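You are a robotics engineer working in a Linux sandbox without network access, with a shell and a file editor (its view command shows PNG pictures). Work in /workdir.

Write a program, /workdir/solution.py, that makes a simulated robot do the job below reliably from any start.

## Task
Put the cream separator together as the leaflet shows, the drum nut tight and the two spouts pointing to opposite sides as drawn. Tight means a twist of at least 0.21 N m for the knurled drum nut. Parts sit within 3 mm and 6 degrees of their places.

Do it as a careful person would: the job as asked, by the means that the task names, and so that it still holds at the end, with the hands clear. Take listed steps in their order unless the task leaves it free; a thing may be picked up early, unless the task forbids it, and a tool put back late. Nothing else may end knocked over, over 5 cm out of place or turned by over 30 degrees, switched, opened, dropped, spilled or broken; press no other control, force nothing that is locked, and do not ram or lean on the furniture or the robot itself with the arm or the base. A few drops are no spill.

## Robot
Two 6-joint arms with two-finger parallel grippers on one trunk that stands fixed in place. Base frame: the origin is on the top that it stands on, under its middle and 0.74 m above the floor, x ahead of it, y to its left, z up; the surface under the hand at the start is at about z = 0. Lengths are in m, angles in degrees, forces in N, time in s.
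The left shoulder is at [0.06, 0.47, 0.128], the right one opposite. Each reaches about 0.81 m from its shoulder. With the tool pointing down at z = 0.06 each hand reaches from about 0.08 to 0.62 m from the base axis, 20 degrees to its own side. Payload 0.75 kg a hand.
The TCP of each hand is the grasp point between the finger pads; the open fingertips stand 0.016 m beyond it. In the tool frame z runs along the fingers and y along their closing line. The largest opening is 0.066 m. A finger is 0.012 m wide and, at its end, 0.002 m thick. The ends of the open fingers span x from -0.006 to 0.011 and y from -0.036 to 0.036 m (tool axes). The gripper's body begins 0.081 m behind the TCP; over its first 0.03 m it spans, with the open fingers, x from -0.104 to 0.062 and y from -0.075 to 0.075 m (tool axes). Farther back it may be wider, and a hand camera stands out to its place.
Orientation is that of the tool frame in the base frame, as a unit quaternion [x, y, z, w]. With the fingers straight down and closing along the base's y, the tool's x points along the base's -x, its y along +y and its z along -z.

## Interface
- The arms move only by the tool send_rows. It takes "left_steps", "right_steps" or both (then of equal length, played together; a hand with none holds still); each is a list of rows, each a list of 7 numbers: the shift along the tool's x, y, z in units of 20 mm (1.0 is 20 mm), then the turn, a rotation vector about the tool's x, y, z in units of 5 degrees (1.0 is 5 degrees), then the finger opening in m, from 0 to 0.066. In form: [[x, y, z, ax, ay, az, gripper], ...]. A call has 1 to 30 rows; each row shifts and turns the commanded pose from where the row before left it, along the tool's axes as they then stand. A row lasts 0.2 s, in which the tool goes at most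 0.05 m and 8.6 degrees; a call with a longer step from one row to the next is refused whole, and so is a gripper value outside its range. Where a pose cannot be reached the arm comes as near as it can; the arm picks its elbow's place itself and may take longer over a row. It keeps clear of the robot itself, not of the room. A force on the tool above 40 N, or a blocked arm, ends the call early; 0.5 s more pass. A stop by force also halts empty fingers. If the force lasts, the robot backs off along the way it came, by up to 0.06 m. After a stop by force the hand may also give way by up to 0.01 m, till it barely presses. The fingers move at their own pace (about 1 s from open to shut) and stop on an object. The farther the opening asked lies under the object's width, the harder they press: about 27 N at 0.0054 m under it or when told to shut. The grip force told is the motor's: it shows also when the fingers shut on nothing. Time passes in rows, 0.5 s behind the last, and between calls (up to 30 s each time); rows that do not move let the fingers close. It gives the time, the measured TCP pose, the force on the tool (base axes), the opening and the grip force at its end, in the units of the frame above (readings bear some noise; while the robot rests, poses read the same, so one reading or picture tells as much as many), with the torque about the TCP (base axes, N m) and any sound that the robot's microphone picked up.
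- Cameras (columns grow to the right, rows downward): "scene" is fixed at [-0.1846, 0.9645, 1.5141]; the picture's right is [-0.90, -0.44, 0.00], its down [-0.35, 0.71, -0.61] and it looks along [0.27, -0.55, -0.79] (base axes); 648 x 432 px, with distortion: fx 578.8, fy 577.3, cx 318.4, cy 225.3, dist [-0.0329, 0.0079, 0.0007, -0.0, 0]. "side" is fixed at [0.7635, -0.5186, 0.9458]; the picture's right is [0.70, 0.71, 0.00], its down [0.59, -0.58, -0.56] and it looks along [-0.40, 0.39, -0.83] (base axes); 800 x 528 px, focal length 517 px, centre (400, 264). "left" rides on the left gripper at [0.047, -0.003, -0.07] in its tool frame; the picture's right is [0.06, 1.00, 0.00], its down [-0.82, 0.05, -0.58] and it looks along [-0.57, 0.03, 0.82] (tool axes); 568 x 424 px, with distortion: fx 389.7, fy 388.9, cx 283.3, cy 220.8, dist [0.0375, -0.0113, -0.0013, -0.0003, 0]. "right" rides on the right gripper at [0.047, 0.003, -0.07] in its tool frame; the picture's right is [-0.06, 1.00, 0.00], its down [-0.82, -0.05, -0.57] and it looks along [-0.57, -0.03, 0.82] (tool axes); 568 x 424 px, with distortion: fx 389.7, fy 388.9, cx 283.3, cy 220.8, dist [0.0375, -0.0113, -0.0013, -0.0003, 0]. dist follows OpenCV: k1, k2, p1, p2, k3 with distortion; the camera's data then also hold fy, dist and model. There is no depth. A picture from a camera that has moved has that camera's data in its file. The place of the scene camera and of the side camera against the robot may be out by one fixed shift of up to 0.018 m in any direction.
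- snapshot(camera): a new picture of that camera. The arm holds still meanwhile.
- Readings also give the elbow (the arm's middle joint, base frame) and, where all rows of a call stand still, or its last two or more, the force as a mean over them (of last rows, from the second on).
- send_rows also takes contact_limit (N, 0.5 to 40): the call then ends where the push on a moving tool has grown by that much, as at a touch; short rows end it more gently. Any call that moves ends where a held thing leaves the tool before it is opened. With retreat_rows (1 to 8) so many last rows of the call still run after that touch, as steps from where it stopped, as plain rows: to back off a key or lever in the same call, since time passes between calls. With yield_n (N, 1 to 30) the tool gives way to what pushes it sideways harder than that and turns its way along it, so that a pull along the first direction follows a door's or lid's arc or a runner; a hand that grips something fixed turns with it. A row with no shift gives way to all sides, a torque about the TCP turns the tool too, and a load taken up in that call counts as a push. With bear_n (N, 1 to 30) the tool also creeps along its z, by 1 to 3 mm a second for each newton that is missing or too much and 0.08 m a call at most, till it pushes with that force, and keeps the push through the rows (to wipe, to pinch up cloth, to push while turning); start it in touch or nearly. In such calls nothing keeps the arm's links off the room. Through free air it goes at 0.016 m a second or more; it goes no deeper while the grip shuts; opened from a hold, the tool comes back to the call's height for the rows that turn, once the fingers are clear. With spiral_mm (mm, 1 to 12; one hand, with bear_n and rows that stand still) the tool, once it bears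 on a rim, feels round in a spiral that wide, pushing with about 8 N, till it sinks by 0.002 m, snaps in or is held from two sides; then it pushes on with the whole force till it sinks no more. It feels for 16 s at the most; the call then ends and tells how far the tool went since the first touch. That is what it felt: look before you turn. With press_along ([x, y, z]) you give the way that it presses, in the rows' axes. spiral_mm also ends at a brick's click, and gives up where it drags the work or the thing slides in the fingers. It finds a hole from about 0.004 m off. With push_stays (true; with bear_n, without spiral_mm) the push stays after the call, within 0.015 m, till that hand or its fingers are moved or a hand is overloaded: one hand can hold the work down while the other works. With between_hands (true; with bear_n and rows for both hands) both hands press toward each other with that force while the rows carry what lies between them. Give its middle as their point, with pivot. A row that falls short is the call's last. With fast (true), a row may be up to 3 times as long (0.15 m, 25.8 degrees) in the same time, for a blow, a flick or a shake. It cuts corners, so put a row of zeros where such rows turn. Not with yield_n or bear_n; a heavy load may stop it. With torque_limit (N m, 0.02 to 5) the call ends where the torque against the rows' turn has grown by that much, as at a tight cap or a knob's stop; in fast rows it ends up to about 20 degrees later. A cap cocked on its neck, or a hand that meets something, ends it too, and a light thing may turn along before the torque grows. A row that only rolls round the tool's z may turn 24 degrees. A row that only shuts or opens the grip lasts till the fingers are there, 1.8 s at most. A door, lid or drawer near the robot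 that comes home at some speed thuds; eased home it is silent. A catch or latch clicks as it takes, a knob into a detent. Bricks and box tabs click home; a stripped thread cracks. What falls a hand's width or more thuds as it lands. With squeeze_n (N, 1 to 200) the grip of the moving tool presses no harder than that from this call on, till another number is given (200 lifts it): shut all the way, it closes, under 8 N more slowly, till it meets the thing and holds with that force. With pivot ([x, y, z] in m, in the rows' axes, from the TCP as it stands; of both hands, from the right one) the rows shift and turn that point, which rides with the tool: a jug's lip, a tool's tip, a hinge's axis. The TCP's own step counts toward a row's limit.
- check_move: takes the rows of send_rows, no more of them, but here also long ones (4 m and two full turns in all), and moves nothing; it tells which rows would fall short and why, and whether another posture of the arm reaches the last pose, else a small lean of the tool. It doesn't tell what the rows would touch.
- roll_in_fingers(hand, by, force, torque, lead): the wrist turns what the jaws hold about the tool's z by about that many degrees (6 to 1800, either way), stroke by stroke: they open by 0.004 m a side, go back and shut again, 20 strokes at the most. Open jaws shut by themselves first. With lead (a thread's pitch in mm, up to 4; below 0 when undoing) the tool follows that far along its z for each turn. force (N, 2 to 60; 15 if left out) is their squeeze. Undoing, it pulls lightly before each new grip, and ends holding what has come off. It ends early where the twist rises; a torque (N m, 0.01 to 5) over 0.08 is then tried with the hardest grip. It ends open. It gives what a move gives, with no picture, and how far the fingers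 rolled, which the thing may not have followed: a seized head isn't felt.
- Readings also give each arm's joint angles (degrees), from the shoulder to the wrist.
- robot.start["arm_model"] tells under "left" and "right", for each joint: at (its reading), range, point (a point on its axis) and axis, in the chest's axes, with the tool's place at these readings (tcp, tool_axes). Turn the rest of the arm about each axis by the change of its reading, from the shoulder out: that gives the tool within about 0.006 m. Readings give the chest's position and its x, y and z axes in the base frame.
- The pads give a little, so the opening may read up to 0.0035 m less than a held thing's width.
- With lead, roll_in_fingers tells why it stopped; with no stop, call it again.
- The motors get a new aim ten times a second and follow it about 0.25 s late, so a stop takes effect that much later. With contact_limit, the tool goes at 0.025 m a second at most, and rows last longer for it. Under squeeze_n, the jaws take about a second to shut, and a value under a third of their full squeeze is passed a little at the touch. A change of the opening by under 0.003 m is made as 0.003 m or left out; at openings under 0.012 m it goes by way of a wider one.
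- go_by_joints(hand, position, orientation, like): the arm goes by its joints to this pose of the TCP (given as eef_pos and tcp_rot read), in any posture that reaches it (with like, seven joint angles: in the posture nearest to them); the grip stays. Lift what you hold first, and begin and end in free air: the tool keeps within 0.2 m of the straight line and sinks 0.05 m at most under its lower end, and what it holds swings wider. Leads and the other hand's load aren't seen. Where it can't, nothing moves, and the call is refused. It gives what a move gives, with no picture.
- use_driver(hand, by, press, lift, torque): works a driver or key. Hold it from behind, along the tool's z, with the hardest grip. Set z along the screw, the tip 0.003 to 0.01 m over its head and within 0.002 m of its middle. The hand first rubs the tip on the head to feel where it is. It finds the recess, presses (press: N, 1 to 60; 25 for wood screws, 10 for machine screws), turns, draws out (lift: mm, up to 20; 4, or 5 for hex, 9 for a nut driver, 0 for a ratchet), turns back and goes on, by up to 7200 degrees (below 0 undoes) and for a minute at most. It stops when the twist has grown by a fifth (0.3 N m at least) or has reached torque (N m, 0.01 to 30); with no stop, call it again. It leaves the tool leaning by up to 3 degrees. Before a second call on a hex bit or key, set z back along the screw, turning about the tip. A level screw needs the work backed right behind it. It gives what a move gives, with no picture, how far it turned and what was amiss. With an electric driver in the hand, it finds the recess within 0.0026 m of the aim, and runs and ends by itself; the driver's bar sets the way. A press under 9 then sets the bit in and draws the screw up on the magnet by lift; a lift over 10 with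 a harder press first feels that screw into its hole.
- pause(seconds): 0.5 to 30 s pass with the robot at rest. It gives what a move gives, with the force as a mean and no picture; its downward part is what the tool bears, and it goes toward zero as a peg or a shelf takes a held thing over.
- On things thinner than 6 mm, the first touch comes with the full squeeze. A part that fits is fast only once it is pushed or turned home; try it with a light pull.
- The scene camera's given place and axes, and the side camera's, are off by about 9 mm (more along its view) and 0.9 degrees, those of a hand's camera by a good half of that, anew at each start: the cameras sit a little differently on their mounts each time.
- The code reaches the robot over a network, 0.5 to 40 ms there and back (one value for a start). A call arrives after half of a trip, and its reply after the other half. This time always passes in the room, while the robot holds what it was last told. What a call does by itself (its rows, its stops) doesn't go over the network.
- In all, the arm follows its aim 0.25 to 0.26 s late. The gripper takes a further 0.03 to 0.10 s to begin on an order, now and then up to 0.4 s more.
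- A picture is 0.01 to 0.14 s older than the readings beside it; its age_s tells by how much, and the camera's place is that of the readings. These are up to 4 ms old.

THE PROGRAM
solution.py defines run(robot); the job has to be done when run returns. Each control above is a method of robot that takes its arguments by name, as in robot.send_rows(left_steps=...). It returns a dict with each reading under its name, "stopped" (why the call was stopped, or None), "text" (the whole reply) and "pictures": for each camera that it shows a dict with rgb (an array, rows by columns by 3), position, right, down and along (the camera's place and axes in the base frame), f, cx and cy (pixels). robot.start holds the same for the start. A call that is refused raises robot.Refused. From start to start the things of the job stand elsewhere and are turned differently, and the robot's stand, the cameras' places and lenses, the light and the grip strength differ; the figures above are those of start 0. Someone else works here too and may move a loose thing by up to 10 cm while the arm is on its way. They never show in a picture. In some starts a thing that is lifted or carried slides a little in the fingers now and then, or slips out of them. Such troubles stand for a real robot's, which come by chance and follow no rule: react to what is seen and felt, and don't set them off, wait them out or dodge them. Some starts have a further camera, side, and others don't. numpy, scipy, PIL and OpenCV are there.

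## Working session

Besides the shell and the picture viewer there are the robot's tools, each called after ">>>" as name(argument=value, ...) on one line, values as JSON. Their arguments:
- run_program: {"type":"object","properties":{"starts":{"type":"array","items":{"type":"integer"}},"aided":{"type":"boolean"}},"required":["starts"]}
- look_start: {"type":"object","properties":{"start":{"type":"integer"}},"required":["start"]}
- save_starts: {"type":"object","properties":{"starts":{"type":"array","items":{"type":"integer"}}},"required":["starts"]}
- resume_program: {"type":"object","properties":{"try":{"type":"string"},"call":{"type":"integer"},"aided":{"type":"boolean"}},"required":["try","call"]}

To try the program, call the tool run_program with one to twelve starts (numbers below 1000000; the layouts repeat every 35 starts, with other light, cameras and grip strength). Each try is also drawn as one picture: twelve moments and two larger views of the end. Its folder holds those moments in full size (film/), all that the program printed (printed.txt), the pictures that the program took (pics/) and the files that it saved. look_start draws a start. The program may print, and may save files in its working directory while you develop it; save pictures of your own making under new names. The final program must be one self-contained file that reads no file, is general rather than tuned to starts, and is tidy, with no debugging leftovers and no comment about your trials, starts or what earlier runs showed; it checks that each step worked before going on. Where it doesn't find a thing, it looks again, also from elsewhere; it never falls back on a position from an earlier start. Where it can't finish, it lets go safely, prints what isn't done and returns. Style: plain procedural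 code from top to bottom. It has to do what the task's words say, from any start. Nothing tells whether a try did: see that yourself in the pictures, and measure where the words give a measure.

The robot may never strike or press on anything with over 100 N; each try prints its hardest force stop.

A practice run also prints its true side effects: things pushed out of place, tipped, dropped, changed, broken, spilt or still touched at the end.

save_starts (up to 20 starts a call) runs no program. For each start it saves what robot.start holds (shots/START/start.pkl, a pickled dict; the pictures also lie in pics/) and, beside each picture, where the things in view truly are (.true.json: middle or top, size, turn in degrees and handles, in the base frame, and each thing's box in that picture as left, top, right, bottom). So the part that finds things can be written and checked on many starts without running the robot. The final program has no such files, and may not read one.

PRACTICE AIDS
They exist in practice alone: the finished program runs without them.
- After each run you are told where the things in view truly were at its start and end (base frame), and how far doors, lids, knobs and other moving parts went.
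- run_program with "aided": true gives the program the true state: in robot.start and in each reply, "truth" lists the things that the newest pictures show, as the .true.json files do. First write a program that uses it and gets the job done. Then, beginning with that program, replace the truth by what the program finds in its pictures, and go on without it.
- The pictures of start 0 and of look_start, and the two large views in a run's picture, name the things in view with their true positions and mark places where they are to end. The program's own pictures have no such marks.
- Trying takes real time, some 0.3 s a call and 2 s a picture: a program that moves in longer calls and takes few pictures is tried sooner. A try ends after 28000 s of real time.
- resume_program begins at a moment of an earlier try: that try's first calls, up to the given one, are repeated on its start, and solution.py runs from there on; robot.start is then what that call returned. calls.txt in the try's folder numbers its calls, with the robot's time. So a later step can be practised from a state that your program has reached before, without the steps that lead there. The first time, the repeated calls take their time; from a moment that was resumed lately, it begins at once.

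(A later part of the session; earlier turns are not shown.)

```bash
cd /workdir && ls && ls src dev runs && wc -l src/* && cat dev/build.sh
```

```text
__pycache__
dev
pics
runs
shots
solution.py
src
start0
dev:
acc.py
build.sh
cal0.py
crop.py
dyn0.py
dyn1.py
dyn2.py
e1.py
e2.py
exp1.py
exp2.py
exp3.py
exp4.py
exp5.py
exp6.py
fac.pkl
fake.py
fing.py
geo.pkl
geo.py
harness.py
kerr.py
kin.py
lay.py
layouts.json
leaf.py
logs.py
mont.py
plot.py
quant.py
rect.py
shapes.py
src_bak1
t1.py
t2.py
t3.py
t4.py
t5.py
t6.py
t7.py
truth.pkl
v
vis0.py
w13.pkl
w16.pkl
w18.pkl
w25.pkl
w30.pkl
x0.pkl

runs:
002_start1
004_start0
005_start0
006_start0
006_start105
006_start35
006_start70
007_start0
007_start1
007_start2
008_start0
008_start13
008_start16
008_start18
008_start25
008_start30
009_start1
010_start0
011_start0
012_start0
013_start0
014_start0
015_start0

src:
10_head.py
20_shapes.py
30_vision.py
35_room.py
40_motion.py
50_model.py
60_finding.py
65_looking.py
70_handling.py
90_main.py
  174 src/10_head.py
   84 src/20_shapes.py
  243 src/30_vision.py
   93 src/35_room.py
  206 src/40_motion.py
  134 src/50_model.py
  190 src/60_finding.py
  178 src/65_looking.py
  336 src/70_handling.py
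   22 src/90_main.py
 1660 total
#!/bin/bash
# usage: dev/build.sh "dict(stop='done1', resume='...')" [extra.py]
cd /workdir; (cat src/*.py; echo; echo "_CFG = ${1:-dict()}"; cat $2 dev/harness.py) > solution.py; python -m py_compile solution.py
```

```bash
cd /workdir && cat src/10_head.py src/20_shapes.py src/30_vision.py
```

```text
"""Puts the cream separator together.

All parts are found and measured by fitting their outlines in the pictures of the hand cameras.
The same fits calibrate the arms. Lengths are in mm and angles in radians unless a name or a
comment says otherwise; a pose is a 4 x 4 matrix.
"""
from types import SimpleNamespace as Record

import cv2
import numpy as np
from scipy.spatial import cKDTree
from scipy.spatial.transform import Rotation

DEG = np.pi / 180
X, Y, Z = np.eye(3)
HANDS = ("left", "right")


class Mishap(Exception):
    """Something did not go as meant; the step in hand is begun again."""


# ---------------------------------------------------------------------------------------------
# Poses and kinematics

SHOULDER = {"left": np.array([60.0, 470.0, 128.0]), "right": np.array([60.0, -470.0, 128.0])}
JOINT_SIGNS = {"left": np.array([-1, 1, 1, -1, 1, -1]), "right": np.ones(6)}
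UPPER_ARM = np.array([60.0, 0.0, 300.0])
FOREARM = 300.0
WRIST_TO_TOOL = 199.7
JOINT_RANGE = np.array([[-170, -100, 16, -165, 12, -170], [170, 67, 172, 165, 123, 170]]) * DEG


def frame(position=(0, 0, 0), rotation=np.eye(3)):
    pose = np.eye(4)
    pose[:3, :3], pose[:3, 3] = rotation, position
    return pose


def turn(vector):
    """The rotation matrix of a rotation vector."""
    return cv2.Rodrigues(np.array(vector, float))[0]


def turn_between(start, end):
    """The rotation vector, in outer axes, that takes one pose's axes to another's."""
    return Rotation.from_matrix(end[:3, :3] @ start[:3, :3].T).as_rotvec()


def moved(pose, shift=(0, 0, 0), spin=(0, 0, 0)):
    """The pose shifted, and turned about its own origin, both in outer axes."""
    return frame(pose[:3, 3] + shift, turn(spin) @ pose[:3, :3])


def raised(pose, height):
    return moved(pose, height * Z)


def turned_about(pose, centre, spin):
    return frame(centre, turn(spin)) @ frame(-centre) @ pose


def carry(pose, points):
    return points @ pose[:3, :3].T + pose[:3, 3]


def local(pose, points):
    return (points - pose[:3, 3]) @ pose[:3, :3]


def invert(pose):
    return np.linalg.inv(pose)


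def length(vectors):
    return np.linalg.norm(vectors, axis=-1)


def unit(vectors):
    return vectors / np.maximum(length(vectors), 1e-12)[..., None]


def wrap(angle):
    return (angle + np.pi) % (2 * np.pi) - np.pi


def yaw_of(pose):
    return np.arctan2(pose[1, 0] - pose[0, 1], pose[0, 0] + pose[1, 1])


def lean_of(pose):
    return np.arccos(np.clip(pose[2, 2], -1, 1))


def pointing(yaw, tilt):
    """Tool axes with a level closing line and the fingers tilted from straight down toward yaw."""
    return turn(yaw * Z) @ turn((np.pi - tilt) * Y)


def grid(*axes):
    return np.stack(np.meshgrid(*axes, indexing="ij"), -1).reshape(-1, len(axes)).astype(float)


def span(half, step):
    count = int(round(half / step))
    return np.arange(-count, count + 1) * step


def chain(hand, q):
    """The tool's pose at these joint angles, each joint's axis, and a point on each axis."""
    waist = turn(q[0] * Z)
    upper = waist @ turn(q[1] * Y)
    fore = upper @ turn(q[2] * Y)
    rolled = fore @ turn(q[3] * Z)
    tool = rolled @ turn(q[4] * Y) @ turn(q[5] * Z)
    shoulder = SHOULDER[hand]
    elbow = shoulder + upper @ UPPER_ARM
    wrist = elbow + FOREARM * fore[:, 2]
    axes = np.array([Z, waist[:, 1], waist[:, 1], fore[:, 2], rolled[:, 1], tool[:, 2]])
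    points = np.array([shoulder, shoulder, elbow, wrist, wrist, wrist])
    return frame(wrist + WRIST_TO_TOOL * tool[:, 2], tool), axes, points


def unchain(hand, pose):
    """The joint angles for a tool pose, elbow up; None where the arm is too short."""
    wrist = pose[:3, 3] - WRIST_TO_TOOL * pose[:3, 2] - SHOULDER[hand]
    upper, crook = length(UPPER_ARM), np.arctan2(UPPER_ARM[0], UPPER_ARM[2])
    cosine = (wrist @ wrist - upper ** 2 - FOREARM ** 2) / (2 * upper * FOREARM)
    if abs(cosine) > 1:
        return None
    bend = np.arccos(cosine)
    waist = np.arctan2(wrist[1], wrist[0])
    rise = (np.arctan2(length(wrist[:2]), wrist[2])
            - np.arctan2(FOREARM * np.sin(bend), upper + FOREARM * cosine))
    rest = (turn(waist * Z) @ turn((rise + bend) * Y)).T @ pose[:3, :3]
    return np.array([waist, rise - crook, bend + crook, np.arctan2(rest[1, 2], rest[0, 2]),
                     np.arccos(np.clip(rest[2, 2], -1, 1)), np.arctan2(rest[2, 1], -rest[2, 0])])


def true_joints(arm):
    return arm.read + arm.offsets


def tool_pose(arm, q=None):
    """Where the tool truly is, by the arm's calibration."""
    return arm.stand @ chain(arm.hand, true_joints(arm) if q is None else q)[0]


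def joints_for(arm, pose):
    """The true joint angles that put the tool at this pose; None if they are out of range."""
    q = unchain(arm.hand, invert(arm.stand) @ pose)
    return q if q is not None and joint_room(arm, q) > 0 else None


def joint_room(arm, q):
    """How far the nearest joint is from the end of its range."""
    read = q - arm.offsets
    return min((read - JOINT_RANGE[0]).min(), (JOINT_RANGE[1] - read).min(), q[2] - 24 * DEG, read[2] - 22 * DEG)


def read_pose(reading, hand):
    return frame(1000 * np.array(reading[hand + "_eef_pos"]),
                 Rotation.from_quat(reading[hand + "_tcp_rot"]).as_matrix())


def read_joints(reading, hand):
    """The joint readings, made finer with the help of the pose reading."""
    q = np.array(reading[hand + "_joint angles"])[[0, 1, 3, 4, 5, 6]] * DEG * JOINT_SIGNS[hand]
    pose, axes, points = chain(hand, q)
    told = read_pose(reading, hand)
    rows = np.vstack([np.cross(axes, pose[:3, 3] - points).T, axes.T * 900, np.eye(6) * 1200])
    gaps = np.r_[told[:3, 3] - pose[:3, 3], turn_between(pose, told) * 900, np.zeros(6)]
    return q + np.linalg.lstsq(rows * np.r_[[10] * 3, [1] * 9][:, None],
                               gaps * np.r_[[10] * 3, [1] * 9], rcond=None)[0]


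# ---------------------------------------------------------------------------------------------
# Shapes: a profile (radius, height) that is turned about the z axis, or straight edges

def shape(colour, profile=(), faint=(), edges=(), box=None, rest=0.0):
    """faint: profile corners that make no edge in a picture; box: the low and high corner of
    what stands out from the profile; rest: the height at which it is laid out."""
    profile = np.array(profile, float).reshape(-1, 2)
    radius, height = profile.max(0, initial=0)
    return Record(colour=colour, profile=profile, faint=faint, rest=rest, radius=radius, height=height,
                  edges=np.array(edges, float).reshape(-1, 2, 3), distances=None,
                  box=None if box is None else np.array(box, float))


def polyline(*corners):
    return list(zip(corners, corners[1:]))


def mirrored(edges):
    return edges + [[(x, -y, z) for x, y, z in edge] for edge in edges]


def arc(radius, height, start, end, centre=(0, 0)):
    return polyline(*[(centre[0] + radius * np.cos(angle), centre[1] + radius * np.sin(angle), height)
                      for angle in np.linspace(start, end, 7) * DEG])


def finger_corners(opening):
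    """The outline of the finger on the tool's +y side, as its hand's camera sees it."""
    corners = np.array([[15.0, 15.1, -15], [8.8, 1.55, 16.1], [8.8, 0.05, 16.1], [-1.0, -0.1, 15.9],
                        [-17.85, 4.6, -30]])
    return corners + Y * opening / 2


SHAPES = {
    "base": shape("red", [(72, 0), (72, 5.5), (70.1, 7.9), (62, 7.9), (53.05, 64.9), (46.6, 64.9),
                          (46.7, 70), (45, 72), (41.9, 72), (42.1, 64.8), (14.1, 65), (14.15, 67),
                          (0, 67)], faint=(7, 10)),
    "bottom": shape("white", [(10, 0), (10, 15), (32, 15), (32, 21), (26, 21), (25, 24), (7, 24), (7, 87),
                              (5.6, 87), (5.6, 97), (5, 97), (5, 100), (0, 100)], faint=(0, 1, 8, 9, 10)),
    "seal": shape("black", [(29.85, 0.25), (29.85, 3.8), (26.2, 3.8), (26.2, 0.25), (29.85, 0.25)],
                  faint=(4,), rest=16),
    "distributor": shape("white", [(25, 0), (25.1, 1.8), (13.4, 15.4), (10, 15.3), (10.1, 53.1),
                                   (9.5, 54), (7.1, 54), (7.2, 0)], faint=(5,)),
    "disc": shape("white", [(25.5, 0), (25.55, 1.2), (13.85, 14.8), (10.4, 14.8), (10.4, 13.5), (24, 0.1)],
                  faint=(4, 5), rest=21),
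    "top disc": shape("yellow", [(25.4, 0), (25.45, 1.0), (13.7, 14.2), (13.8, 22.9), (10.3, 22.9),
                                 (10.4, 14), (24, 0.1)], faint=(5, 6), rest=21),
    "hood": shape("white", [(31.1, 0), (31.1, 37), (18, 52.1), (18.1, 62.1), (7.15, 62.1), (7.2, 58)],
                  faint=(5,)),
    "nut": shape("yellow", [(16, 0), (16.05, 13.95), (6, 14), (6, 0)]),
    "skim spout": shape("blue", [(51.1, 0), (51.1, 59.9), (46.9, 60), (46.6, 65.1), (45.1, 67), (43.3, 66.9),
                                 (43.5, 55.5), (46.9, 55), (47, 38.7), (35.8, 38.5), (36, 35.5)],
                        box=[(50, -9, 26), (117, 9, 49)]),
    "cream spout": shape("yellow", [(51.1, 0), (51.15, 45.8), (47, 46), (46.6, 51.2), (45.1, 53),
                                    (43.3, 52.8), (43.5, 41.4), (46.9, 41), (47.1, 24.3), (36, 21.4),
                                    (36.2, 19)], faint=(10,), box=[(50, -9, 10), (117, 9, 35)]),
    "chamber": shape("white", [(51, 0), (51.05, 38.2), (46.85, 38), (47, 12.2), (24.3, 12), (24.5, 19.6),
                               (21.6, 19.4), (22, 12), (0, 12)]),
    "float": shape("orange", [(20, 0), (20.1, 9.6), (7.8, 9.6), (8, 22.9), (0, 23)]),
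    "bowl": shape("white", [(46.5, 0), (46.5, 8), (86, 35.5), (86, 72.3), (82.3, 72.3), (82.3, 35.6),
                            (48, 10.1), (11, 10.2), (11, 28), (6, 28), (6, 10)], faint=(10,)),
    "tap": shape("black", [(5.1, 0), (5.2, 59), (10.9, 59.1), (11, 80), (9.8, 81.4), (0, 81.4)], faint=(4,)),
    "holder": shape("white", [(26, 0), (26.1, 5.3), (10.9, 7), (11.1, 27.6), (6.1, 27.6), (6, 5)], faint=(5,)),
    "peg": shape("blue", [(14, 0), (14, 22), (10, 36), (0, 36)]),
    "seal stand": shape("white", [(50, 0), (50, 6), (40, 16), (0, 16)]),
    "arm foot": shape("black", [(110, 0), (110, 20), (60, 20), (60, 150), (0, 150)]),
    "pole": shape("black", [(52, 0), (52, 90), (25, 90), (25, 600), (0, 600)]),
    "leaflet": shape("white", box=[(0, -212, 0), (170, 212, 305)]),
}

# Edges that tell how a thing is turned about its axis
LEAFLET_LEAN = turn(27 * DEG * Y)
MARKS = {
    "base": mirrored(arc(3.8, 11, 0, 360, (47.1, 47.1)) + arc(3.8, 11, 0, 360, (-47.1, 47.1))),
    "bottom": (polyline(*[(10.8 * x, 10.8 * y, 0) for x, y in ((1, 1), (-1, 1), (-1, -1), (1, -1), (1, 1))])
               + mirrored([[(x, 10.8, z), (x, 10.8, z + 5)] for x in (-10.8, 10.8) for z in (0, 2, 4, 6, 8, 10)])),
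    "skim spout": mirrored([[(53, y, 48), (115, y, 38)] for y in (6.3, 8.9)]),
    "cream spout": mirrored([[(53, y, 34), (115, y, 22)] for y in (6.3, 8.9)]),
    "seal": mirrored([[(-33, y, 0), (33, y, 0)] for y in (14.5, 21.7)]
                     + polyline((-36, 0, -10), (-36, 40, -10), (36, 40, -10), (36, 0, -10))),
    "leaflet": mirrored(polyline((0, 0, 2), (0, 210, 2), LEAFLET_LEAN @ (0, 210, 290))),
}


# ---------------------------------------------------------------------------------------------
# Fitting shapes in pictures

def make_view(picture):
    rgb = picture["rgb"]
    told = frame(1000 * np.array(picture["position"]), Rotation.from_matrix(
        np.array([picture["right"], picture["down"], picture["along"]]).T).as_matrix())
    return Record(rgb=rgb, told=told, pose=told, directions=None, colours=None, adjusted=False,
                  image=cv2.GaussianBlur(rgb.astype(np.float32), (0, 0), 0.6),
                  focal=np.array([picture["f"], picture.get("fy", picture["f"])]),
                  centre=np.array([picture["cx"], picture["cy"]]),
                  lens=np.array(picture.get("dist", np.zeros(5))),
                  size=np.array(rgb.shape[1::-1]), covered=np.zeros(rgb.shape[:2], np.uint8))


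def project(view, points):
    seen = local(view.pose, points)
    depth = np.maximum(seen[..., 2], 1.0)
    x, y = np.clip(seen[..., 0] / depth, -9, 9), np.clip(seen[..., 1] / depth, -9, 9)
    k1, k2, p1, p2, k3 = view.lens
    r2 = np.minimum(x * x + y * y, 1.5)
    gain = 1 + r2 * (k1 + r2 * (k2 + r2 * k3))
    return view.centre + view.focal * np.stack([x * gain + 2 * p1 * x * y + p2 * (r2 + 2 * x * x),
                                                y * gain + 2 * p2 * x * y + p1 * (r2 + 2 * y * y)], -1)


def pixel_motion(view, points):
    """For each point, the 2 x 3 matrix that tells how its pixel moves when it does."""
    seen = local(view.pose, points)
    slope = seen[:, :2] / seen[:, 2:]
    axes = view.pose[:3, :3].T
    return (axes[:2] - slope[:, :, None] * axes[2]) * (view.focal / seen[:, 2:])[:, :, None]


def pixels_on_level(view, pixels, height):
    """Where the rays of these pixels meet a level plane."""
    rays = np.c_[(pixels - view.centre) / view.focal, np.ones(len(pixels))] @ view.pose[:3, :3].T
    eye = view.pose[:3, 3]
    return eye + rays * ((height - eye[2]) / np.minimum(rays[:, 2], -1e-3))[:, None]


def in_sight(view, pixels, border=4):
    inside = ((pixels > border) & (pixels < view.size - 1 - border)).all(-1)
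    column, row = pixels[inside].astype(int).T
    inside[inside] = view.covered[row, column] == 0
    return inside


def hidden_by(profile, points, eye):
    """Which points a turned profile hides from the eye; all in the profile's own frame."""
    rays = unit(eye - points)
    rays[np.abs(rays[:, 2]) < 1e-4, 2] = 1e-4
    (r, z), (dr, dz) = profile[:-1].T, np.diff(profile, axis=0).T
    t0, t1 = (z - points[:, 2:]) / rays[:, 2:], dz / rays[:, 2:]
    x0, y0 = points[:, :1] + t0 * rays[:, :1], points[:, 1:2] + t0 * rays[:, 1:2]
    x1, y1 = t1 * rays[:, :1], t1 * rays[:, 1:2]
    a, b, c = x1 * x1 + y1 * y1 - dr * dr + 1e-30, x0 * x1 + y0 * y1 - r * dr, x0 * x0 + y0 * y0 - r * r
    square = b * b - a * c
    root = np.sqrt(np.maximum(square, 0))
    hit = np.zeros(square.shape, bool)
    for s in ((root - b) / a, (-root - b) / a):
        hit |= (square > 0) & (s >= 0) & (s <= 1) & (t0 + s * t1 > 0.5)
    return hit.any(1)


def outline(form, eye, spacing):
    """Points on the edges that a shape shows to the eye, and their tangents, in its own frame."""
    points, tangents = [], []
    reach, bearing = max(length(eye[:2]), 1e-6), np.arctan2(eye[1], eye[0])
    for index, (r, z) in enumerate(form.profile):
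        if r > 0 and index not in form.faint:
            count = int(np.clip(2 * np.pi * r / spacing, 10, 120))
            angles = bearing + (np.arange(count) + 0.5) * 2 * np.pi / count
            cos, sin = np.cos(angles), np.sin(angles)
            points.append(np.stack([r * cos, r * sin, np.full(count, z)], 1))
            tangents.append(np.stack([-sin, cos, np.zeros(count)], 1))
    lines = list(form.edges)
    for index, ((r0, z0), (r1, z1)) in enumerate(zip(form.profile, form.profile[1:])):
        if z1 - z0 > 2.5 and not {index, index + 1} <= set(form.faint):
            cosine = (r0 + (r1 - r0) * (eye[2] - z0) / (z1 - z0)) / reach
            for angle in bearing + np.array([-1, 1]) * np.arccos(cosine) if abs(cosine) < 1 else ():
                side = np.array([np.cos(angle), np.sin(angle), 0])
                lines.append((r0 * side + z0 * Z, r1 * side + z1 * Z))
    for start, end in lines:
        along, ray = end - start, unit(eye - start)
        count = int(np.clip(length(along - ray * (along @ ray)) / spacing, 1, 60))
        points.append(start + along * ((np.arange(count) + 0.5) / count)[:, None])
        tangents.append(np.tile(unit(along), (count, 1)))
    points, tangents = np.vstack(points), np.vstack(tangents)
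    shown = ~hidden_by(form.profile, points, eye) if len(form.profile) else slice(None)
    return points[shown], tangents[shown]


def unhidden(points, eye, others):
    """Which points no other thing hides from the eye."""
    shown = np.ones(len(points), bool)
    rays = eye - points
    for other in others:
        form = other.shape
        offset = carry(other.pose, Z * form.height / 2) - points
        along = np.clip((offset * rays).sum(1) / (rays * rays).sum(1), 0, 1)
        near = shown & (length(offset - along[:, None] * rays) < np.hypot(form.radius, form.height / 2))
        if near.any() and len(form.profile):
            shown[near] = ~hidden_by(form.profile, local(other.pose, points[near]), local(other.pose, eye))
    return shown


def visible_edges(view, form, pose, others=(), pixel_step=3.0):
    """Edge points of a shape that the picture should show, their normals in the picture, and the
    share of its outline that they make up."""
    eye = view.pose[:3, 3]
    spacing = pixel_step * length(carry(pose, Z * form.height / 2) - eye) / view.focal[0]
    points, tangents = outline(form, local(pose, eye), spacing)
    total = max(len(points), 1)
    points, tangents = carry(pose, points), tangents @ pose[:3, :3].T
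    keep = in_sight(view, project(view, points)) & (local(view.pose, points)[:, 2] > 10)
    keep[keep] = unhidden(points[keep], eye, others)
    points, tangents = points[keep], tangents[keep]
    along = unit(project(view, points + 0.1 * tangents) - project(view, points))
    return points, along[:, ::-1] * [1, -1], len(points) / total


def direction_maps(view):
    """For each of twelve directions, how clearly each pixel lies on an edge across it."""
    if view.directions is None:
        gain = 0.5 / np.sqrt(cv2.blur(view.image, (5, 5)) + 4)
        gx, gy = cv2.Sobel(view.image, -1, 1, 0) * gain, cv2.Sobel(view.image, -1, 0, 1) * gain
        xx, xy, yy = (cv2.transform(product, np.ones((1, 3))) for product in (gx * gx, gx * gy, gy * gy))
        power = xx + yy
        strength = power / (power + 0.5 * cv2.GaussianBlur(power, (0, 0), 2.5) + 2) * (view.covered == 0)
        angle = (np.arctan2(2 * xy, xx - yy) * (128 / np.pi)).round().astype(int).astype(np.uint8)
        maps = []
        for index in range(12):
            table = (255 * np.cos(np.pi * (np.arange(256) / 256 - index / 12)) ** 8).astype(np.float32)
            maps.append(cv2.GaussianBlur(strength * cv2.LUT(angle, table), (0, 0), 1.1).astype(np.uint8))
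        view.directions = np.stack(maps)
        view.directions[:, [0, -1]] = view.directions[:, :, [0, -1]] = 0
    return view.directions


def colour_maps(view):
    """Which pixels have each of the parts' colours, against the grey of the table."""
    if view.colours is None:
        rgb = cv2.GaussianBlur(view.rgb, (0, 0), 0.8) + np.float32(6)
        sample = rgb[::6, ::6][view.covered[::6, ::6] == 0]
        tint = sample.max(1) / sample.min(1)
        grey = np.median(sample[tint < max(1.35, np.quantile(tint, 0.2))], axis=0)
        r, g, b = cv2.split(rgb / grey)
        view.colours = {"red": (r > 1.45 * g) & (g < 1.3 * b), "orange": (r > 1.3 * g) & (g > 1.2 * b),
                        "yellow": (g > 1.25 * b) & (r > 0.9 * g) & (r < 1.55 * g), "blue": b > 1.3 * r}
        plain = ~np.any(list(view.colours.values()), axis=0)
        view.colours.update(black=plain & (g < 0.7), white=plain & (g > 0.5))
    return view.colours


def colour_share(view, form, fit):
    """The share of a fit's edges that have the shape's colour on one side at least."""
    sides = [np.clip(fit.pixels + k * fit.normals + 0.5, 0, view.size - 1).astype(int) for k in (-2, 2)]
    mask = colour_maps(view)[form.colour]
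    return np.mean(np.any([mask[side[:, 1], side[:, 0]] for side in sides], axis=0))


def edge_scores(view, points, normals, shifts):
    """For each shift of the points, how well they lie on edges of the picture (0 to 1)."""
    maps = direction_maps(view)
    layers = np.round(np.arctan2(normals[:, 1], normals[:, 0]) * 12 / np.pi).astype(np.int32) % 12
    start, motion = project(view, points) + 0.5, pixel_motion(view, points)
    column, row = (np.clip((shifts @ motion[:, k].T + start[:, k]).astype(np.int32), 0, view.size[k] - 1)
                   for k in (0, 1))
    return maps.ravel()[(layers * view.size[1] + row) * view.size[0] + column].mean(1) / 255


def best_pose(view, form, poses, shifts, others=()):
    """The best of these poses, each tried with all these shifts, and its score."""
    best, top = poses[0], 0.0
    for pose in poses:
        points, normals, _ = visible_edges(view, form, pose, others, 6.0)
        if len(points) >= 10:
            every = len(points) // 100 + 1
            scores = edge_scores(view, points[::every], normals[::every], shifts)
            if scores.max() > top:
                best, top = moved(pose, shifts[scores.argmax()]), scores.max()
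    return best, top


def sight_shifts(view, pose, across, along):
    """A grid of shifts across and along the line of sight, about a pixel and a half apart."""
    ray = pose[:3, 3] - view.pose[:3, 3]
    step = max(1.5 * length(ray) / view.focal[0], across / 14)
    side = unit(np.cross(ray, view.pose[:3, 1]))
    axes = np.array([side, np.cross(unit(ray), side), unit(ray)])
    return grid(span(across, step), span(across, step), span(along, 4 * step)) @ axes


def find_edges(view, pixels, normals, width):
    """For each pixel, the offset along its normal to the most likely edge, and that edge's strength."""
    offsets = span(np.ceil(2.5 * width) + 1, 0.5)
    line = pixels[:, None] + offsets[:, None] * normals[:, None]
    beside = (normals[:, ::-1] * [1, -1])[:, None]
    colours = sum(cv2.remap(view.image, (line + k * beside).astype(np.float32), None, cv2.INTER_LINEAR,
                            borderMode=cv2.BORDER_REPLICATE) for k in (-1, 0, 1)) / 3
    change = length(colours[:, 2:] - colours[:, :-2])
    before, middle, after = change[:, :-2], change[:, 1:-1], change[:, 2:]
    offsets, strength = offsets[2:-2], 4 * middle / np.sqrt(colours[:, 2:-2].mean(2) + 4)
    merit = ((middle >= after) & (middle > before)) * np.sqrt(strength) * np.exp(-0.5 * (offsets / width) ** 2)
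    pick = np.arange(len(pixels)), merit.argmax(1)
    a, b, c = before[pick], middle[pick], after[pick]
    fine = np.clip(0.25 * (a - c) / np.minimum(a - 2 * b + c, -1e-6), -0.5, 0.5)
    return offsets[pick[1]] + fine, strength[pick] * (merit[pick] > 0)


def spread(shift, spin):
    """The covariance of a pose that is unsure by so much along and about each axis."""
    return np.diag(np.r_[np.ones(3) * shift, np.ones(3) * spin] ** 2)


def fit_pose(view, form, pose, others=(), slack=spread(3.0, 2 * DEG), widths=(2.0, 1.5, 1.0, 1.0),
             expected=None):
    """Draws a shape's pose onto the picture's edges, held near the expected pose by its slack.
    Gives None if too little of it is in sight."""
    start = pose if expected is None else expected
    stiffness = np.linalg.inv(slack)
    for index, width in enumerate(widths):
        if index % 2 == 0:
            points, normals, share = visible_edges(view, form, pose, others)
            if len(points) < 20:
                return None
            own = local(pose, points)
        points = carry(pose, own)
        offsets, strength = find_edges(view, project(view, points), normals, width)
        weights = 2 * np.clip((strength - 2) / 8, 0, 1) / (1 + (offsets / (0.7 * width)) ** 2) ** 2
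        shift = np.einsum("ni,nij->nj", normals, pixel_motion(view, points))
        rows = np.c_[shift, np.cross(points - pose[:3, 3], shift)]
        information, pull = rows.T @ (rows * weights[:, None]), rows.T @ (weights * offsets)
        back = np.r_[start[:3, 3] - pose[:3, 3], turn_between(pose, start)]
        step = np.linalg.solve(information + stiffness, pull + stiffness @ back)
        pose = moved(pose, step[:3], step[3:])
    rest = np.linalg.solve(information + stiffness / 30, pull - information @ step)
    return Record(pose=pose, unbiased=moved(pose, rest[:3], rest[3:]), information=information,
                  share=share, pixels=project(view, carry(pose, own)), normals=normals,
                  quality=np.mean((np.abs(offsets - rows @ step) < 0.8) & (strength > 3)))
```

```bash
cd /workdir && cat src/35_room.py src/40_motion.py src/50_model.py
```

```text
# ---------------------------------------------------------------------------------------------
# Keeping clear of things

TIPS = np.array([3.9, 0.0, 16.0])      # the middle between the fingertips, in the tool's frame
FAR = 40.0                             # wider gaps all count the same
HAND_BOXES = np.array([[(-22, -76, -108), (24, 76, -81)], [(24, -12, -92), (64, 12, -66)],
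                       [(-106, -32, -145), (-22, 32, -83)], [(-40, -35, -230), (35, 35, -108)]], float)


def box_points(box, step=16):
    points = grid(*[np.linspace(low, high, int((high - low) / step) + 2) for low, high in box.T])
    return points[((points == box[0]) | (points == box[1])).any(1)]


def hand_points(opening, tips=True):
    """Points all over the hand, in the tool's frame."""
    points = [box_points(box) for box in HAND_BOXES]
    for back in (0, 6) * tips + (12, 18, 25, 33, 42, 52, 62, 74, 86):
        flare = min(back, 60)
        across = np.linspace(-1 - 0.37 * flare, 8.8 + 0.2 * flare + 10 * (back > 50), 3 + back // 25)
        faces = opening / 2 + np.array([0.1 * flare, 1.5 + 0.433 * flare])
        points.append(grid(across, np.r_[faces, -faces], [TIPS[2] - back]))
    return np.vstack(points)


def shape_points(form):
    """Points all over a shape, in its own frame."""
    points = [] if form.box is None else [box_points(form.box, 12)]
    for start, end in zip(form.profile, form.profile[1:]):
        for r, z in np.linspace(start, end, int(length(end - start) / 15) + 1, endpoint=False):
            angles = np.linspace(0, 2 * np.pi, int(r / 2.2) + 5)
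            points.append(np.c_[r * np.cos(angles), r * np.sin(angles), np.full(len(angles), z)])
    return np.vstack(points)


def load_points(arm):
    """Points all over the hand and what it holds."""
    points = hand_points(arm.width if arm.held else max(arm.opening, arm.width))
    return np.vstack([points, carry(arm.hold, shape_points(arm.held.shape))]) if arm.held else points


def gaps_to(thing, points):
    """How far each point is from a thing."""
    form, own = thing.shape, local(thing.pose, points)
    gaps = np.full(points.shape[:-1], FAR)
    if len(form.profile):
        if form.distances is None:
            corners = np.vstack([form.profile, [form.profile[-1, 0], form.profile[0, 1]]]) + [0, FAR]
            free = np.ones((int(2 * (form.height + 2 * FAR)), int(2 * (form.radius + FAR))), np.uint8)
            cv2.fillPoly(free, [np.round(2 * corners).astype(np.int32)], 0)
            form.distances = cv2.distanceTransform(free, cv2.DIST_L2, 5) / 2
        rows, columns = form.distances.shape
        gaps = form.distances[np.clip(2 * (own[..., 2] + FAR) + 0.5, 0, rows - 1).astype(int),
                              np.minimum(2 * np.hypot(own[..., 0], own[..., 1]) + 0.5, columns - 1).astype(int)]
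    if form.box is not None:
        gaps = np.minimum(gaps, length(own - np.clip(own, *form.box)))
    return gaps


def present(w, *but):
    return [thing for thing in w.things if thing.state != "gone" and not any(thing is other for other in but)]


def other_arm(w, arm):
    return w.arms[HANDS[1 - HANDS.index(arm.hand)]]


def arm_points(arm, q, cloud):
    """Points all over the forearm, and those of a cloud that rides with the tool."""
    tool, axes, joints = chain(arm.hand, q)
    sides = 35 * np.array([axes[2], np.cross(axes[2], axes[3])])
    forearm = np.linspace(joints[2], joints[3], 11)[:, None] + np.vstack([sides, -sides])
    return carry(arm.stand, np.vstack([carry(tool, cloud), forearm.reshape(-1, 3)]))


def room(w, arm, path, cloud, *but):
    """For each of these joint angles, the narrowest gap between the arm and what is around it."""
    points = np.array([arm_points(arm, q, cloud) for q in path])
    low, high = points.min((0, 1)), points.max((0, 1))
    gaps = np.minimum(points[..., 2].min(1) - w.floor, FAR)
    for thing in present(w, arm.held, *but) + w.fixtures:
        form = thing.shape
        middle = carry(thing.pose, Z * form.height / 2)
        if form.box is not None or (length(middle - np.clip(middle, low, high))
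                                    < np.hypot(form.radius, form.height / 2) + FAR):
            gaps = np.minimum(gaps, gaps_to(thing, points).min(1))
    other = other_arm(w, arm)
    if other.held:
        tree = cKDTree(arm_points(other, true_joints(other), load_points(other)))
        gaps = np.minimum(gaps, tree.query(points, distance_upper_bound=2 * FAR)[0].min(1) - 20)
    return gaps


# ---------------------------------------------------------------------------------------------
# Moving the soft arms

WIDE = 66.0
SAG = np.array([0, -0.22, -0.11, -1.0, -0.7, 0]) * DEG        # per N m of weight on the joint
FRICTION = np.array([0.17, 0.49, 0.82, 0.16, 0.33, 0.23]) * DEG
FRICTION_PER_LOAD = np.array([0, 0.1, -0.09, 0, 0, 0]) * DEG
LEAST_MOVE = np.array([0.05, 0.06, 0.06, 0.1, 0.08, 0.1]) * DEG   # a joint sticks on anything less
ROW_SHIFT, ROW_TURN = 48.0, 8.3 * DEG
MARGIN = 20.0                                                 # the gap that is kept on the way


def make_arm(hand):
    return Record(hand=hand, read=None, width=WIDE, opening=WIDE, command=None, lost=True,
                  goal=None, side=np.zeros(6), trail=np.zeros((2, 6)), twist=0.0,
                  errors=np.zeros(17), offsets=np.zeros(6), stand=np.eye(4),
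                  told_mount=None, seen_mount=None, mount=None, mount_quality=-1.0, blank=None,
                  held=None, hold=None, unsure=None)


def take_reading(w, reading):
    for hand, arm in w.arms.items():
        arm.read = read_joints(reading, hand)
        arm.width = 1000 * reading[hand + "_gripper_width"]
        arm.twist = read_pose(reading, hand)[:3, 2] @ reading[hand + "_moment"]
    return reading


def trailing(arm, q):
    """How far each joint's aim has to be ahead of the joint to move it backward and forward."""
    pose, axes, points = chain(arm.hand, q)
    shoulder, elbow, wrist = points[1:4]
    centres = np.array([(shoulder + elbow) / 2, (elbow + wrist) / 2, wrist + 80 * pose[:3, 2]])
    masses = np.array([0.8, 0.7, 0.8]) * (np.arange(3) >= np.array([[3], [0], [1], [2], [2], [3]]))
    levers = np.einsum("jm,jmk->jk", masses, centres - points[:, None]) / 1000
    load = (np.cross(levers, -9.81 * Z) * axes).sum(1)
    friction = FRICTION + FRICTION_PER_LOAD * np.abs(load)
    return SAG * load + np.array([-friction, friction]) + arm.trail


def renew_aim(w, arm):
    """In free air, sets the arm's aim outright, since after a stop it is known only roughly."""
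    try:
        take_reading(w, w.robot.go_by_joints(
            hand=arm.hand, position=(arm.command[:3, 3] / 1000).tolist(),
            orientation=Rotation.from_matrix(arm.command[:3, :3]).as_quat().tolist()))
        arm.lost, arm.goal = False, None
    except w.robot.Refused:
        pass


def send_poses(w, arm, poses, **options):
    """Sends the arm's aim through these poses. Tells whether a limit that was asked for stopped it."""
    rows, aims = [], [arm.command]
    for pose in poses:
        shift, spin = pose[:3, 3] - aims[-1][:3, 3], turn_between(aims[-1], pose)
        count = int(max(length(shift) / ROW_SHIFT, length(spin) / ROW_TURN)) + 1
        for _ in range(count):
            axes = aims[-1][:3, :3]
            rows.append(np.r_[shift @ axes / 20 / count, spin @ axes / (5 * DEG) / count,
                              arm.opening / 1000].round(9).tolist())
            aims.append(moved(aims[-1], shift / count, spin / count))
    for first in range(0, len(rows), 30):
        before = chain(arm.hand, arm.read)[0]
        reading = take_reading(w, w.robot.send_rows(**{arm.hand + "_steps": rows[first:first + 30]}, **options))
        if reading["stopped"] or "bear_n" in options:
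            now = chain(arm.hand, arm.read)[0]
            arm.command = moved(aims[first], now[:3, 3] - before[:3, 3], turn_between(before, now))
            arm.lost, arm.goal = True, None
            if reading["stopped"] and "as was asked" not in reading["stopped"]:
                arm.command = now
                raise Mishap(reading["stopped"])
            return True
    arm.command = aims[-1]
    return False


def drive(w, arm, path, free=True, **options):
    """Takes the arm through these true joint angles, aiming ahead by what each joint trails.
    In free air it learns from where the arm ends. Tells whether a limit stopped it."""
    if arm.goal is None:
        arm.goal, arm.side = arm.read, np.zeros(6)
    before, aims = arm.goal, []
    for q in path:
        goal = q - arm.offsets
        going = np.abs(goal - arm.goal) > LEAST_MOVE
        arm.goal, arm.side = np.where(going, goal, arm.goal), np.where(going, np.sign(goal - arm.goal), arm.side)
        back, forth = trailing(arm, goal)
        aims.append(goal + (forth + back) / 2 + arm.side * (forth - back) / 2)
    stopped = send_poses(w, arm, [chain(arm.hand, aim)[0] for aim in aims + aims[-1:]], **options)
    if free and not arm.lost:
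        miss = np.clip(goal - arm.read, -DEG, DEG) * (arm.goal != before)
        far = np.abs(goal - before).max() > 10 * DEG
        arm.trail += np.where([arm.side < 0, arm.side > 0], 0.6, 0.3 if far else 0.0) * miss
    return stopped


def set_fingers(w, arm, opening, squeeze=200):
    arm.opening = opening
    send_poses(w, arm, [arm.command], squeeze_n=squeeze)


def eased(count):
    """Shares of a way for so many rows, with a soft start and end."""
    speeds = np.minimum(np.minimum(np.arange(count) + 0.7, np.arange(count)[::-1] + 0.35), 2)
    return np.cumsum(speeds) / speeds.sum()


def joint_path(arm, start, end):
    """Joint angles from start to end, moving all joints evenly."""
    poses = [tool_pose(arm, q) for q in np.linspace(start, end, 4)]
    far = sum(max(length(b[:3, 3] - a[:3, 3]) / 36, length(turn_between(a, b)) / (7.4 * DEG))
              for a, b in zip(poses, poses[1:]))
    return [start + (end - start) * share for share in eased(int(far + 2.5))]


def straight_path(arm, start, end, pace):
    """Joint angles along the straight line between two tool poses, at so many mm a row."""
    shift, spin = end[:3, 3] - start[:3, 3], turn_between(start, end)
    far = max(length(shift) / pace, length(spin) / (5 * DEG))
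    path = [joints_for(arm, moved(start, shift * share, spin * share)) for share in eased(int(far + 2.2))]
    if any(q is None for q in path):
        raise Mishap("a place is out of reach")
    return path


def glide(w, arm, pose, pace=12.0, free=True, **options):
    """Moves the tool straight to a pose."""
    return drive(w, arm, straight_path(arm, tool_pose(arm), pose, pace), free, **options)


def run_up(arm, pose, point, height):
    """A pose above this one from which all joints come to it in motion, so that none sticks.
    The given point of the tool comes straight down."""
    centre = carry(pose, point)
    outward = unit((centre - SHOULDER[arm.hand]) * [1, 1, 0])
    return raised(turned_about(pose, centre, 1.2 * DEG * outward), height)


def settle(w, arm, pose, point, across, up, tries=5):
    """Comes down to a pose again and again, until a point of the tool is near enough to its place."""
    for attempt in range(tries):
        miss = carry(pose, point) - carry(tool_pose(arm), point)
        if length(miss[:2]) < across * (1 + 0.12 * attempt) and abs(miss[2]) < up:
            return
        start = run_up(arm, pose, point, 9)
        drive(w, arm, straight_path(arm, tool_pose(arm), start, 12) + straight_path(arm, start, pose, 3.5))


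def lifted(arm, q, height, reach):
    """Joint angles with the tool at least this high and the wrist at most this far out."""
    pose = chain(arm.hand, q)[0]
    pose[2, 3] = max(pose[2, 3], height)
    wrist = pose[:3, 3] - WRIST_TO_TOOL * pose[:3, 2] - SHOULDER[arm.hand]
    reach = min(reach, np.sqrt(max(588 ** 2 - wrist[2] ** 2, 100)))
    pose[:2, 3] -= unit(wrist[:2]) * max(length(wrist[:2]) - reach, 0)
    q = unchain(arm.hand, pose)
    return np.clip(q, *(JOINT_RANGE + arm.offsets + np.array([[3], [-3]]) * DEG))


def travel(w, arm, pose):
    """Takes the tool to a pose by the shortest way that keeps clear of everything."""
    if arm.lost:
        renew_aim(w, arm)
    start, goal, cloud = true_joints(arm), joints_for(arm, pose), load_points(arm)
    if goal is None:
        raise Mishap("a place is out of reach")
    ways = [[start, goal]]
    for height, reach in grid((110, 160, 210, 260, 320, 380), (600, 400, 280)):
        up, over = lifted(arm, start, height, 600), lifted(arm, goal, height, 600)
        inner = [lifted(arm, q, height, reach) for q in (start, goal)]
        ways += [[start, inner[0], goal], [start, inner[1], goal], [start, *inner, goal],
                 [start, up, *inner, over, goal]]
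    paths = [[q for a, b in zip(way, way[1:]) if np.abs(b - a).max() > 0.5 * DEG or b is goal
              for q in joint_path(arm, a, b)] for way in ways]
    ends, best = room(w, arm, [start, goal], cloud), (-np.inf, None)
    for path in sorted(paths, key=len):
        places = np.array([tool_pose(arm, q)[:3, 3] for q in [start] + path])
        wanted = np.minimum(0.7 * ends[0] + 0.2 * length(places[1:] - places[0]),
                            0.7 * ends[1] + 0.2 * length(places[1:] - places[-1]))
        share = (room(w, arm, path, cloud) / np.clip(wanted, 1, MARGIN)).min()
        best = max(best, (share, path), key=lambda entry: entry[0])
        if share >= 1:
            break
    if best[0] < 0.4:
        raise Mishap("there is no clear way")
    drive(w, arm, best[1])


def around_shoulder(arm, bearing, reach, height, yaw=0.0, tilt=0.0):
    return frame(SHOULDER[arm.hand] * [1, 1, 0] + turn(bearing * Z) @ [reach, 0, height],
                 pointing(bearing + yaw, tilt))


def park(w, arm):
    travel(w, arm, around_shoulder(arm, 0, 260, 260))


def take_turn(w, arm):
    """Makes this the arm that works; the other one waits at its own side."""
    if w.working is not None and w.working is not arm:
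        park(w, w.working)
    w.working = arm
    return arm


# ---------------------------------------------------------------------------------------------
# Calibrating the arms on what their cameras see

ERROR_SIZES = np.r_[[3 * DEG] * 6, [4.0] * 3, [0.4 * DEG] * 2, [0.3] * 3, [0.2 * DEG] * 3]
PLAY = np.array([0.06, 0.06, 0.08, 0.1, 0.1, 0.1]) * DEG      # what a joint differs from view to view


def find_mount(arm, picture):
    """Measures where the hand's camera sits, from the open fingers in its picture."""
    view = make_view(picture)
    if arm.told_mount is None:
        arm.told_mount = invert(chain(arm.hand, arm.read)[0]) @ view.told
    view.pose = arm.told_mount
    fingers = shape("black", edges=mirrored(polyline(*finger_corners(arm.width))))
    pose, _ = best_pose(view, fingers, [frame(shift) for shift in grid(*[span(16, 8)] * 3)],
                        grid(*[span(4.2, 0.6)] * 3))
    fit = fit_pose(view, fingers, pose, slack=spread(5.0, 0.4 * DEG), widths=(2, 2, 1.5, 1, 1, 1))
    if fit.quality > arm.mount_quality:
        arm.seen_mount = arm.mount = invert(fit.pose) @ arm.told_mount
        arm.mount_quality = fit.quality
        arm.blank = Record(focal=view.focal, centre=view.centre, lens=view.lens, size=view.size,
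                           covered=finger_cover(view, arm))


def finger_cover(view, arm):
    """The pixels that the hand's own fingers cover."""
    bare = Record(**{**vars(view), "pose": arm.mount})
    corners = finger_corners(arm.width)
    flare = corners[0] + [[0, 60, -40], [3, 60, -14], [3, 6.3, -14]]
    root = corners[-1] + np.array([[-9, 2.5, -24], [0, 60, -24]])
    cover = np.zeros(view.rgb.shape[:2], np.uint8)
    for side in (1, -1):
        pixels = project(bare, np.vstack([flare, corners, root]) * [1, side, 1])
        cv2.fillPoly(cover, [pixels.round().astype(np.int32)], 1)
    return cv2.dilate(cover, cv2.getStructuringElement(cv2.MORPH_ELLIPSE, (9, 9)))


def hand_view(arm, picture):
    view = make_view(picture)
    view.arm, view.q = arm, unchain(arm.hand, view.told @ invert(arm.told_mount))
    view.play, view.sightings = np.zeros(6), []
    view.pose, view.covered = camera_pose(view)[0], finger_cover(view, arm)
    return view


def camera_pose(view):
    """Where the camera was by the calibration, and its twist for each of the arm's errors."""
    arm = view.arm
    tool, axes, points = chain(arm.hand, view.q + arm.errors[:6] + view.play)
    tool = arm.stand @ tool
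    camera = tool @ arm.mount
    turns = np.vstack([axes @ arm.stand[:3, :3].T, X, Y, tool[:3, :3].T])
    pivots = np.vstack([carry(arm.stand, points), [SHOULDER[arm.hand]] * 2, [camera[:3, 3]] * 3])
    twists = np.zeros((17, 6))
    twists[np.r_[:6, 9:11, 14:17]] = np.c_[np.cross(pivots, turns), turns]
    twists[6:9, :3], twists[11:14, :3] = np.eye(3), tool[:3, :3].T
    return camera, twists


def make_sighting(view, thing, fit):
    """A fit as a measurement in the camera's axes, no surer than shapes are known."""
    ray = fit.pose[:3, 3] - view.pose[:3, 3]
    floor = spread(0.1 + 0.0004 * length(ray), 0.25 * DEG)
    floor[:3, :3] += np.outer(ray, ray) * 0.004 ** 2
    weight = np.linalg.solve(np.eye(6) + fit.information @ floor, fit.information)
    axes = np.kron(np.eye(2), view.pose[:3, :3])
    return Record(thing=thing, pose=invert(view.pose) @ fit.unbiased, weight=axes.T @ weight @ axes, trust=1.0)


def add_sighting(view, thing, fit):
    view.sightings.append(make_sighting(view, thing, fit))


def calibrate(w, rounds=2):
    """Adjusts the arms' errors and the places of the things that were seen standing."""
    views = [view for view in w.views if view.sightings]
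    things = list({id(s.thing): s.thing for view in views for s in view.sightings}.values())
    column = {id(thing): 34 + 2 * index for index, thing in enumerate(things)}
    size = 34 + 2 * len(things)
    prior = np.r_[ERROR_SIZES, ERROR_SIZES, [300.0] * (size - 34)] ** -2
    for _ in range(rounds):
        matrix, pull, plays = np.diag(prior), np.zeros(size), []
        pull[:34] = -prior[:34] * np.r_[w.arms["left"].errors, w.arms["right"].errors]
        for view in views:
            view.pose, twists = camera_pose(view)
            axes = np.kron(np.eye(2), view.pose[:3, :3])
            used = np.r_[17 * HANDS.index(view.arm.hand) + np.arange(17),
                         [column[id(s.thing)] + k for s in view.sightings for k in (0, 1)]]
            block, force = np.zeros((len(used),) * 2), np.zeros(len(used))
            for index, sighting in enumerate(view.sightings):
                pose = view.pose @ sighting.pose
                gap = np.r_[sighting.thing.pose[:3, 3] - pose[:3, 3], pose[1, 2], -pose[0, 2], 0]
                rows = np.zeros((len(used), 6))
                rows[:17] = twists
                rows[:17, :3] += np.cross(twists[:, 3:], pose[:3, 3])
                rows[17 + 2 * index:19 + 2 * index, :2] = -np.eye(2)
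                weight = axes @ sighting.weight @ axes.T
                if view.adjusted:
                    sighting.trust = 1 / (1 + gap @ weight @ gap / 16)
                weighted = rows @ weight * sighting.trust
                block, force = block + weighted @ rows.T, force + weighted @ gap
            play = np.linalg.solve(block[:6, :6] + np.diag(PLAY ** -2),
                                   np.c_[force[:6] - view.play / PLAY ** 2, block[:6]])
            matrix[np.ix_(used, used)] += block - block[:, :6] @ play[:, 1:]
            pull[used] += force - block[:, :6] @ play[:, 0]
            plays.append((used, play))
        spreads = np.linalg.inv(matrix)
        step = spreads @ pull
        for view, (used, play) in zip(views, plays):
            view.play, view.adjusted = view.play + play[:, 0] - play[:, 1:] @ step[used], True
        for thing in things:
            thing.pose[:2, 3] += step[column[id(thing)]:][:2]
        for index, arm in enumerate(w.arms.values()):
            own = slice(17 * index, 17 * index + 17)
            errors = arm.errors = arm.errors + step[own]
            shoulder = frame(SHOULDER[arm.hand])
            arm.stand = moved(shoulder, errors[6:9], np.r_[errors[9:11], 0]) @ invert(shoulder)
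            arm.mount = moved(arm.seen_mount, errors[11:14], errors[14:17])
    w.spreads, w.columns = spreads, column
    for view in w.views:
        view.pose = camera_pose(view)[0]
        view.arm.offsets = view.arm.errors[:6] + view.play


def doubt(w, view, thing):
    """How far a thing may be from where a view should show it, by what the calibration knows."""
    twists = camera_pose(view)[1]
    rows = np.zeros((len(w.spreads), 3))
    rows[17 * HANDS.index(view.arm.hand):][:17] = twists[:, :3] + np.cross(twists[:, 3:], thing.pose[:3, 3])
    if id(thing) in w.columns:
        rows[w.columns[id(thing)]:][:2, :2] = -np.eye(2)
    return 2 + 2.5 * np.sqrt(np.linalg.eigvalsh(rows.T @ w.spreads @ rows).max())
```

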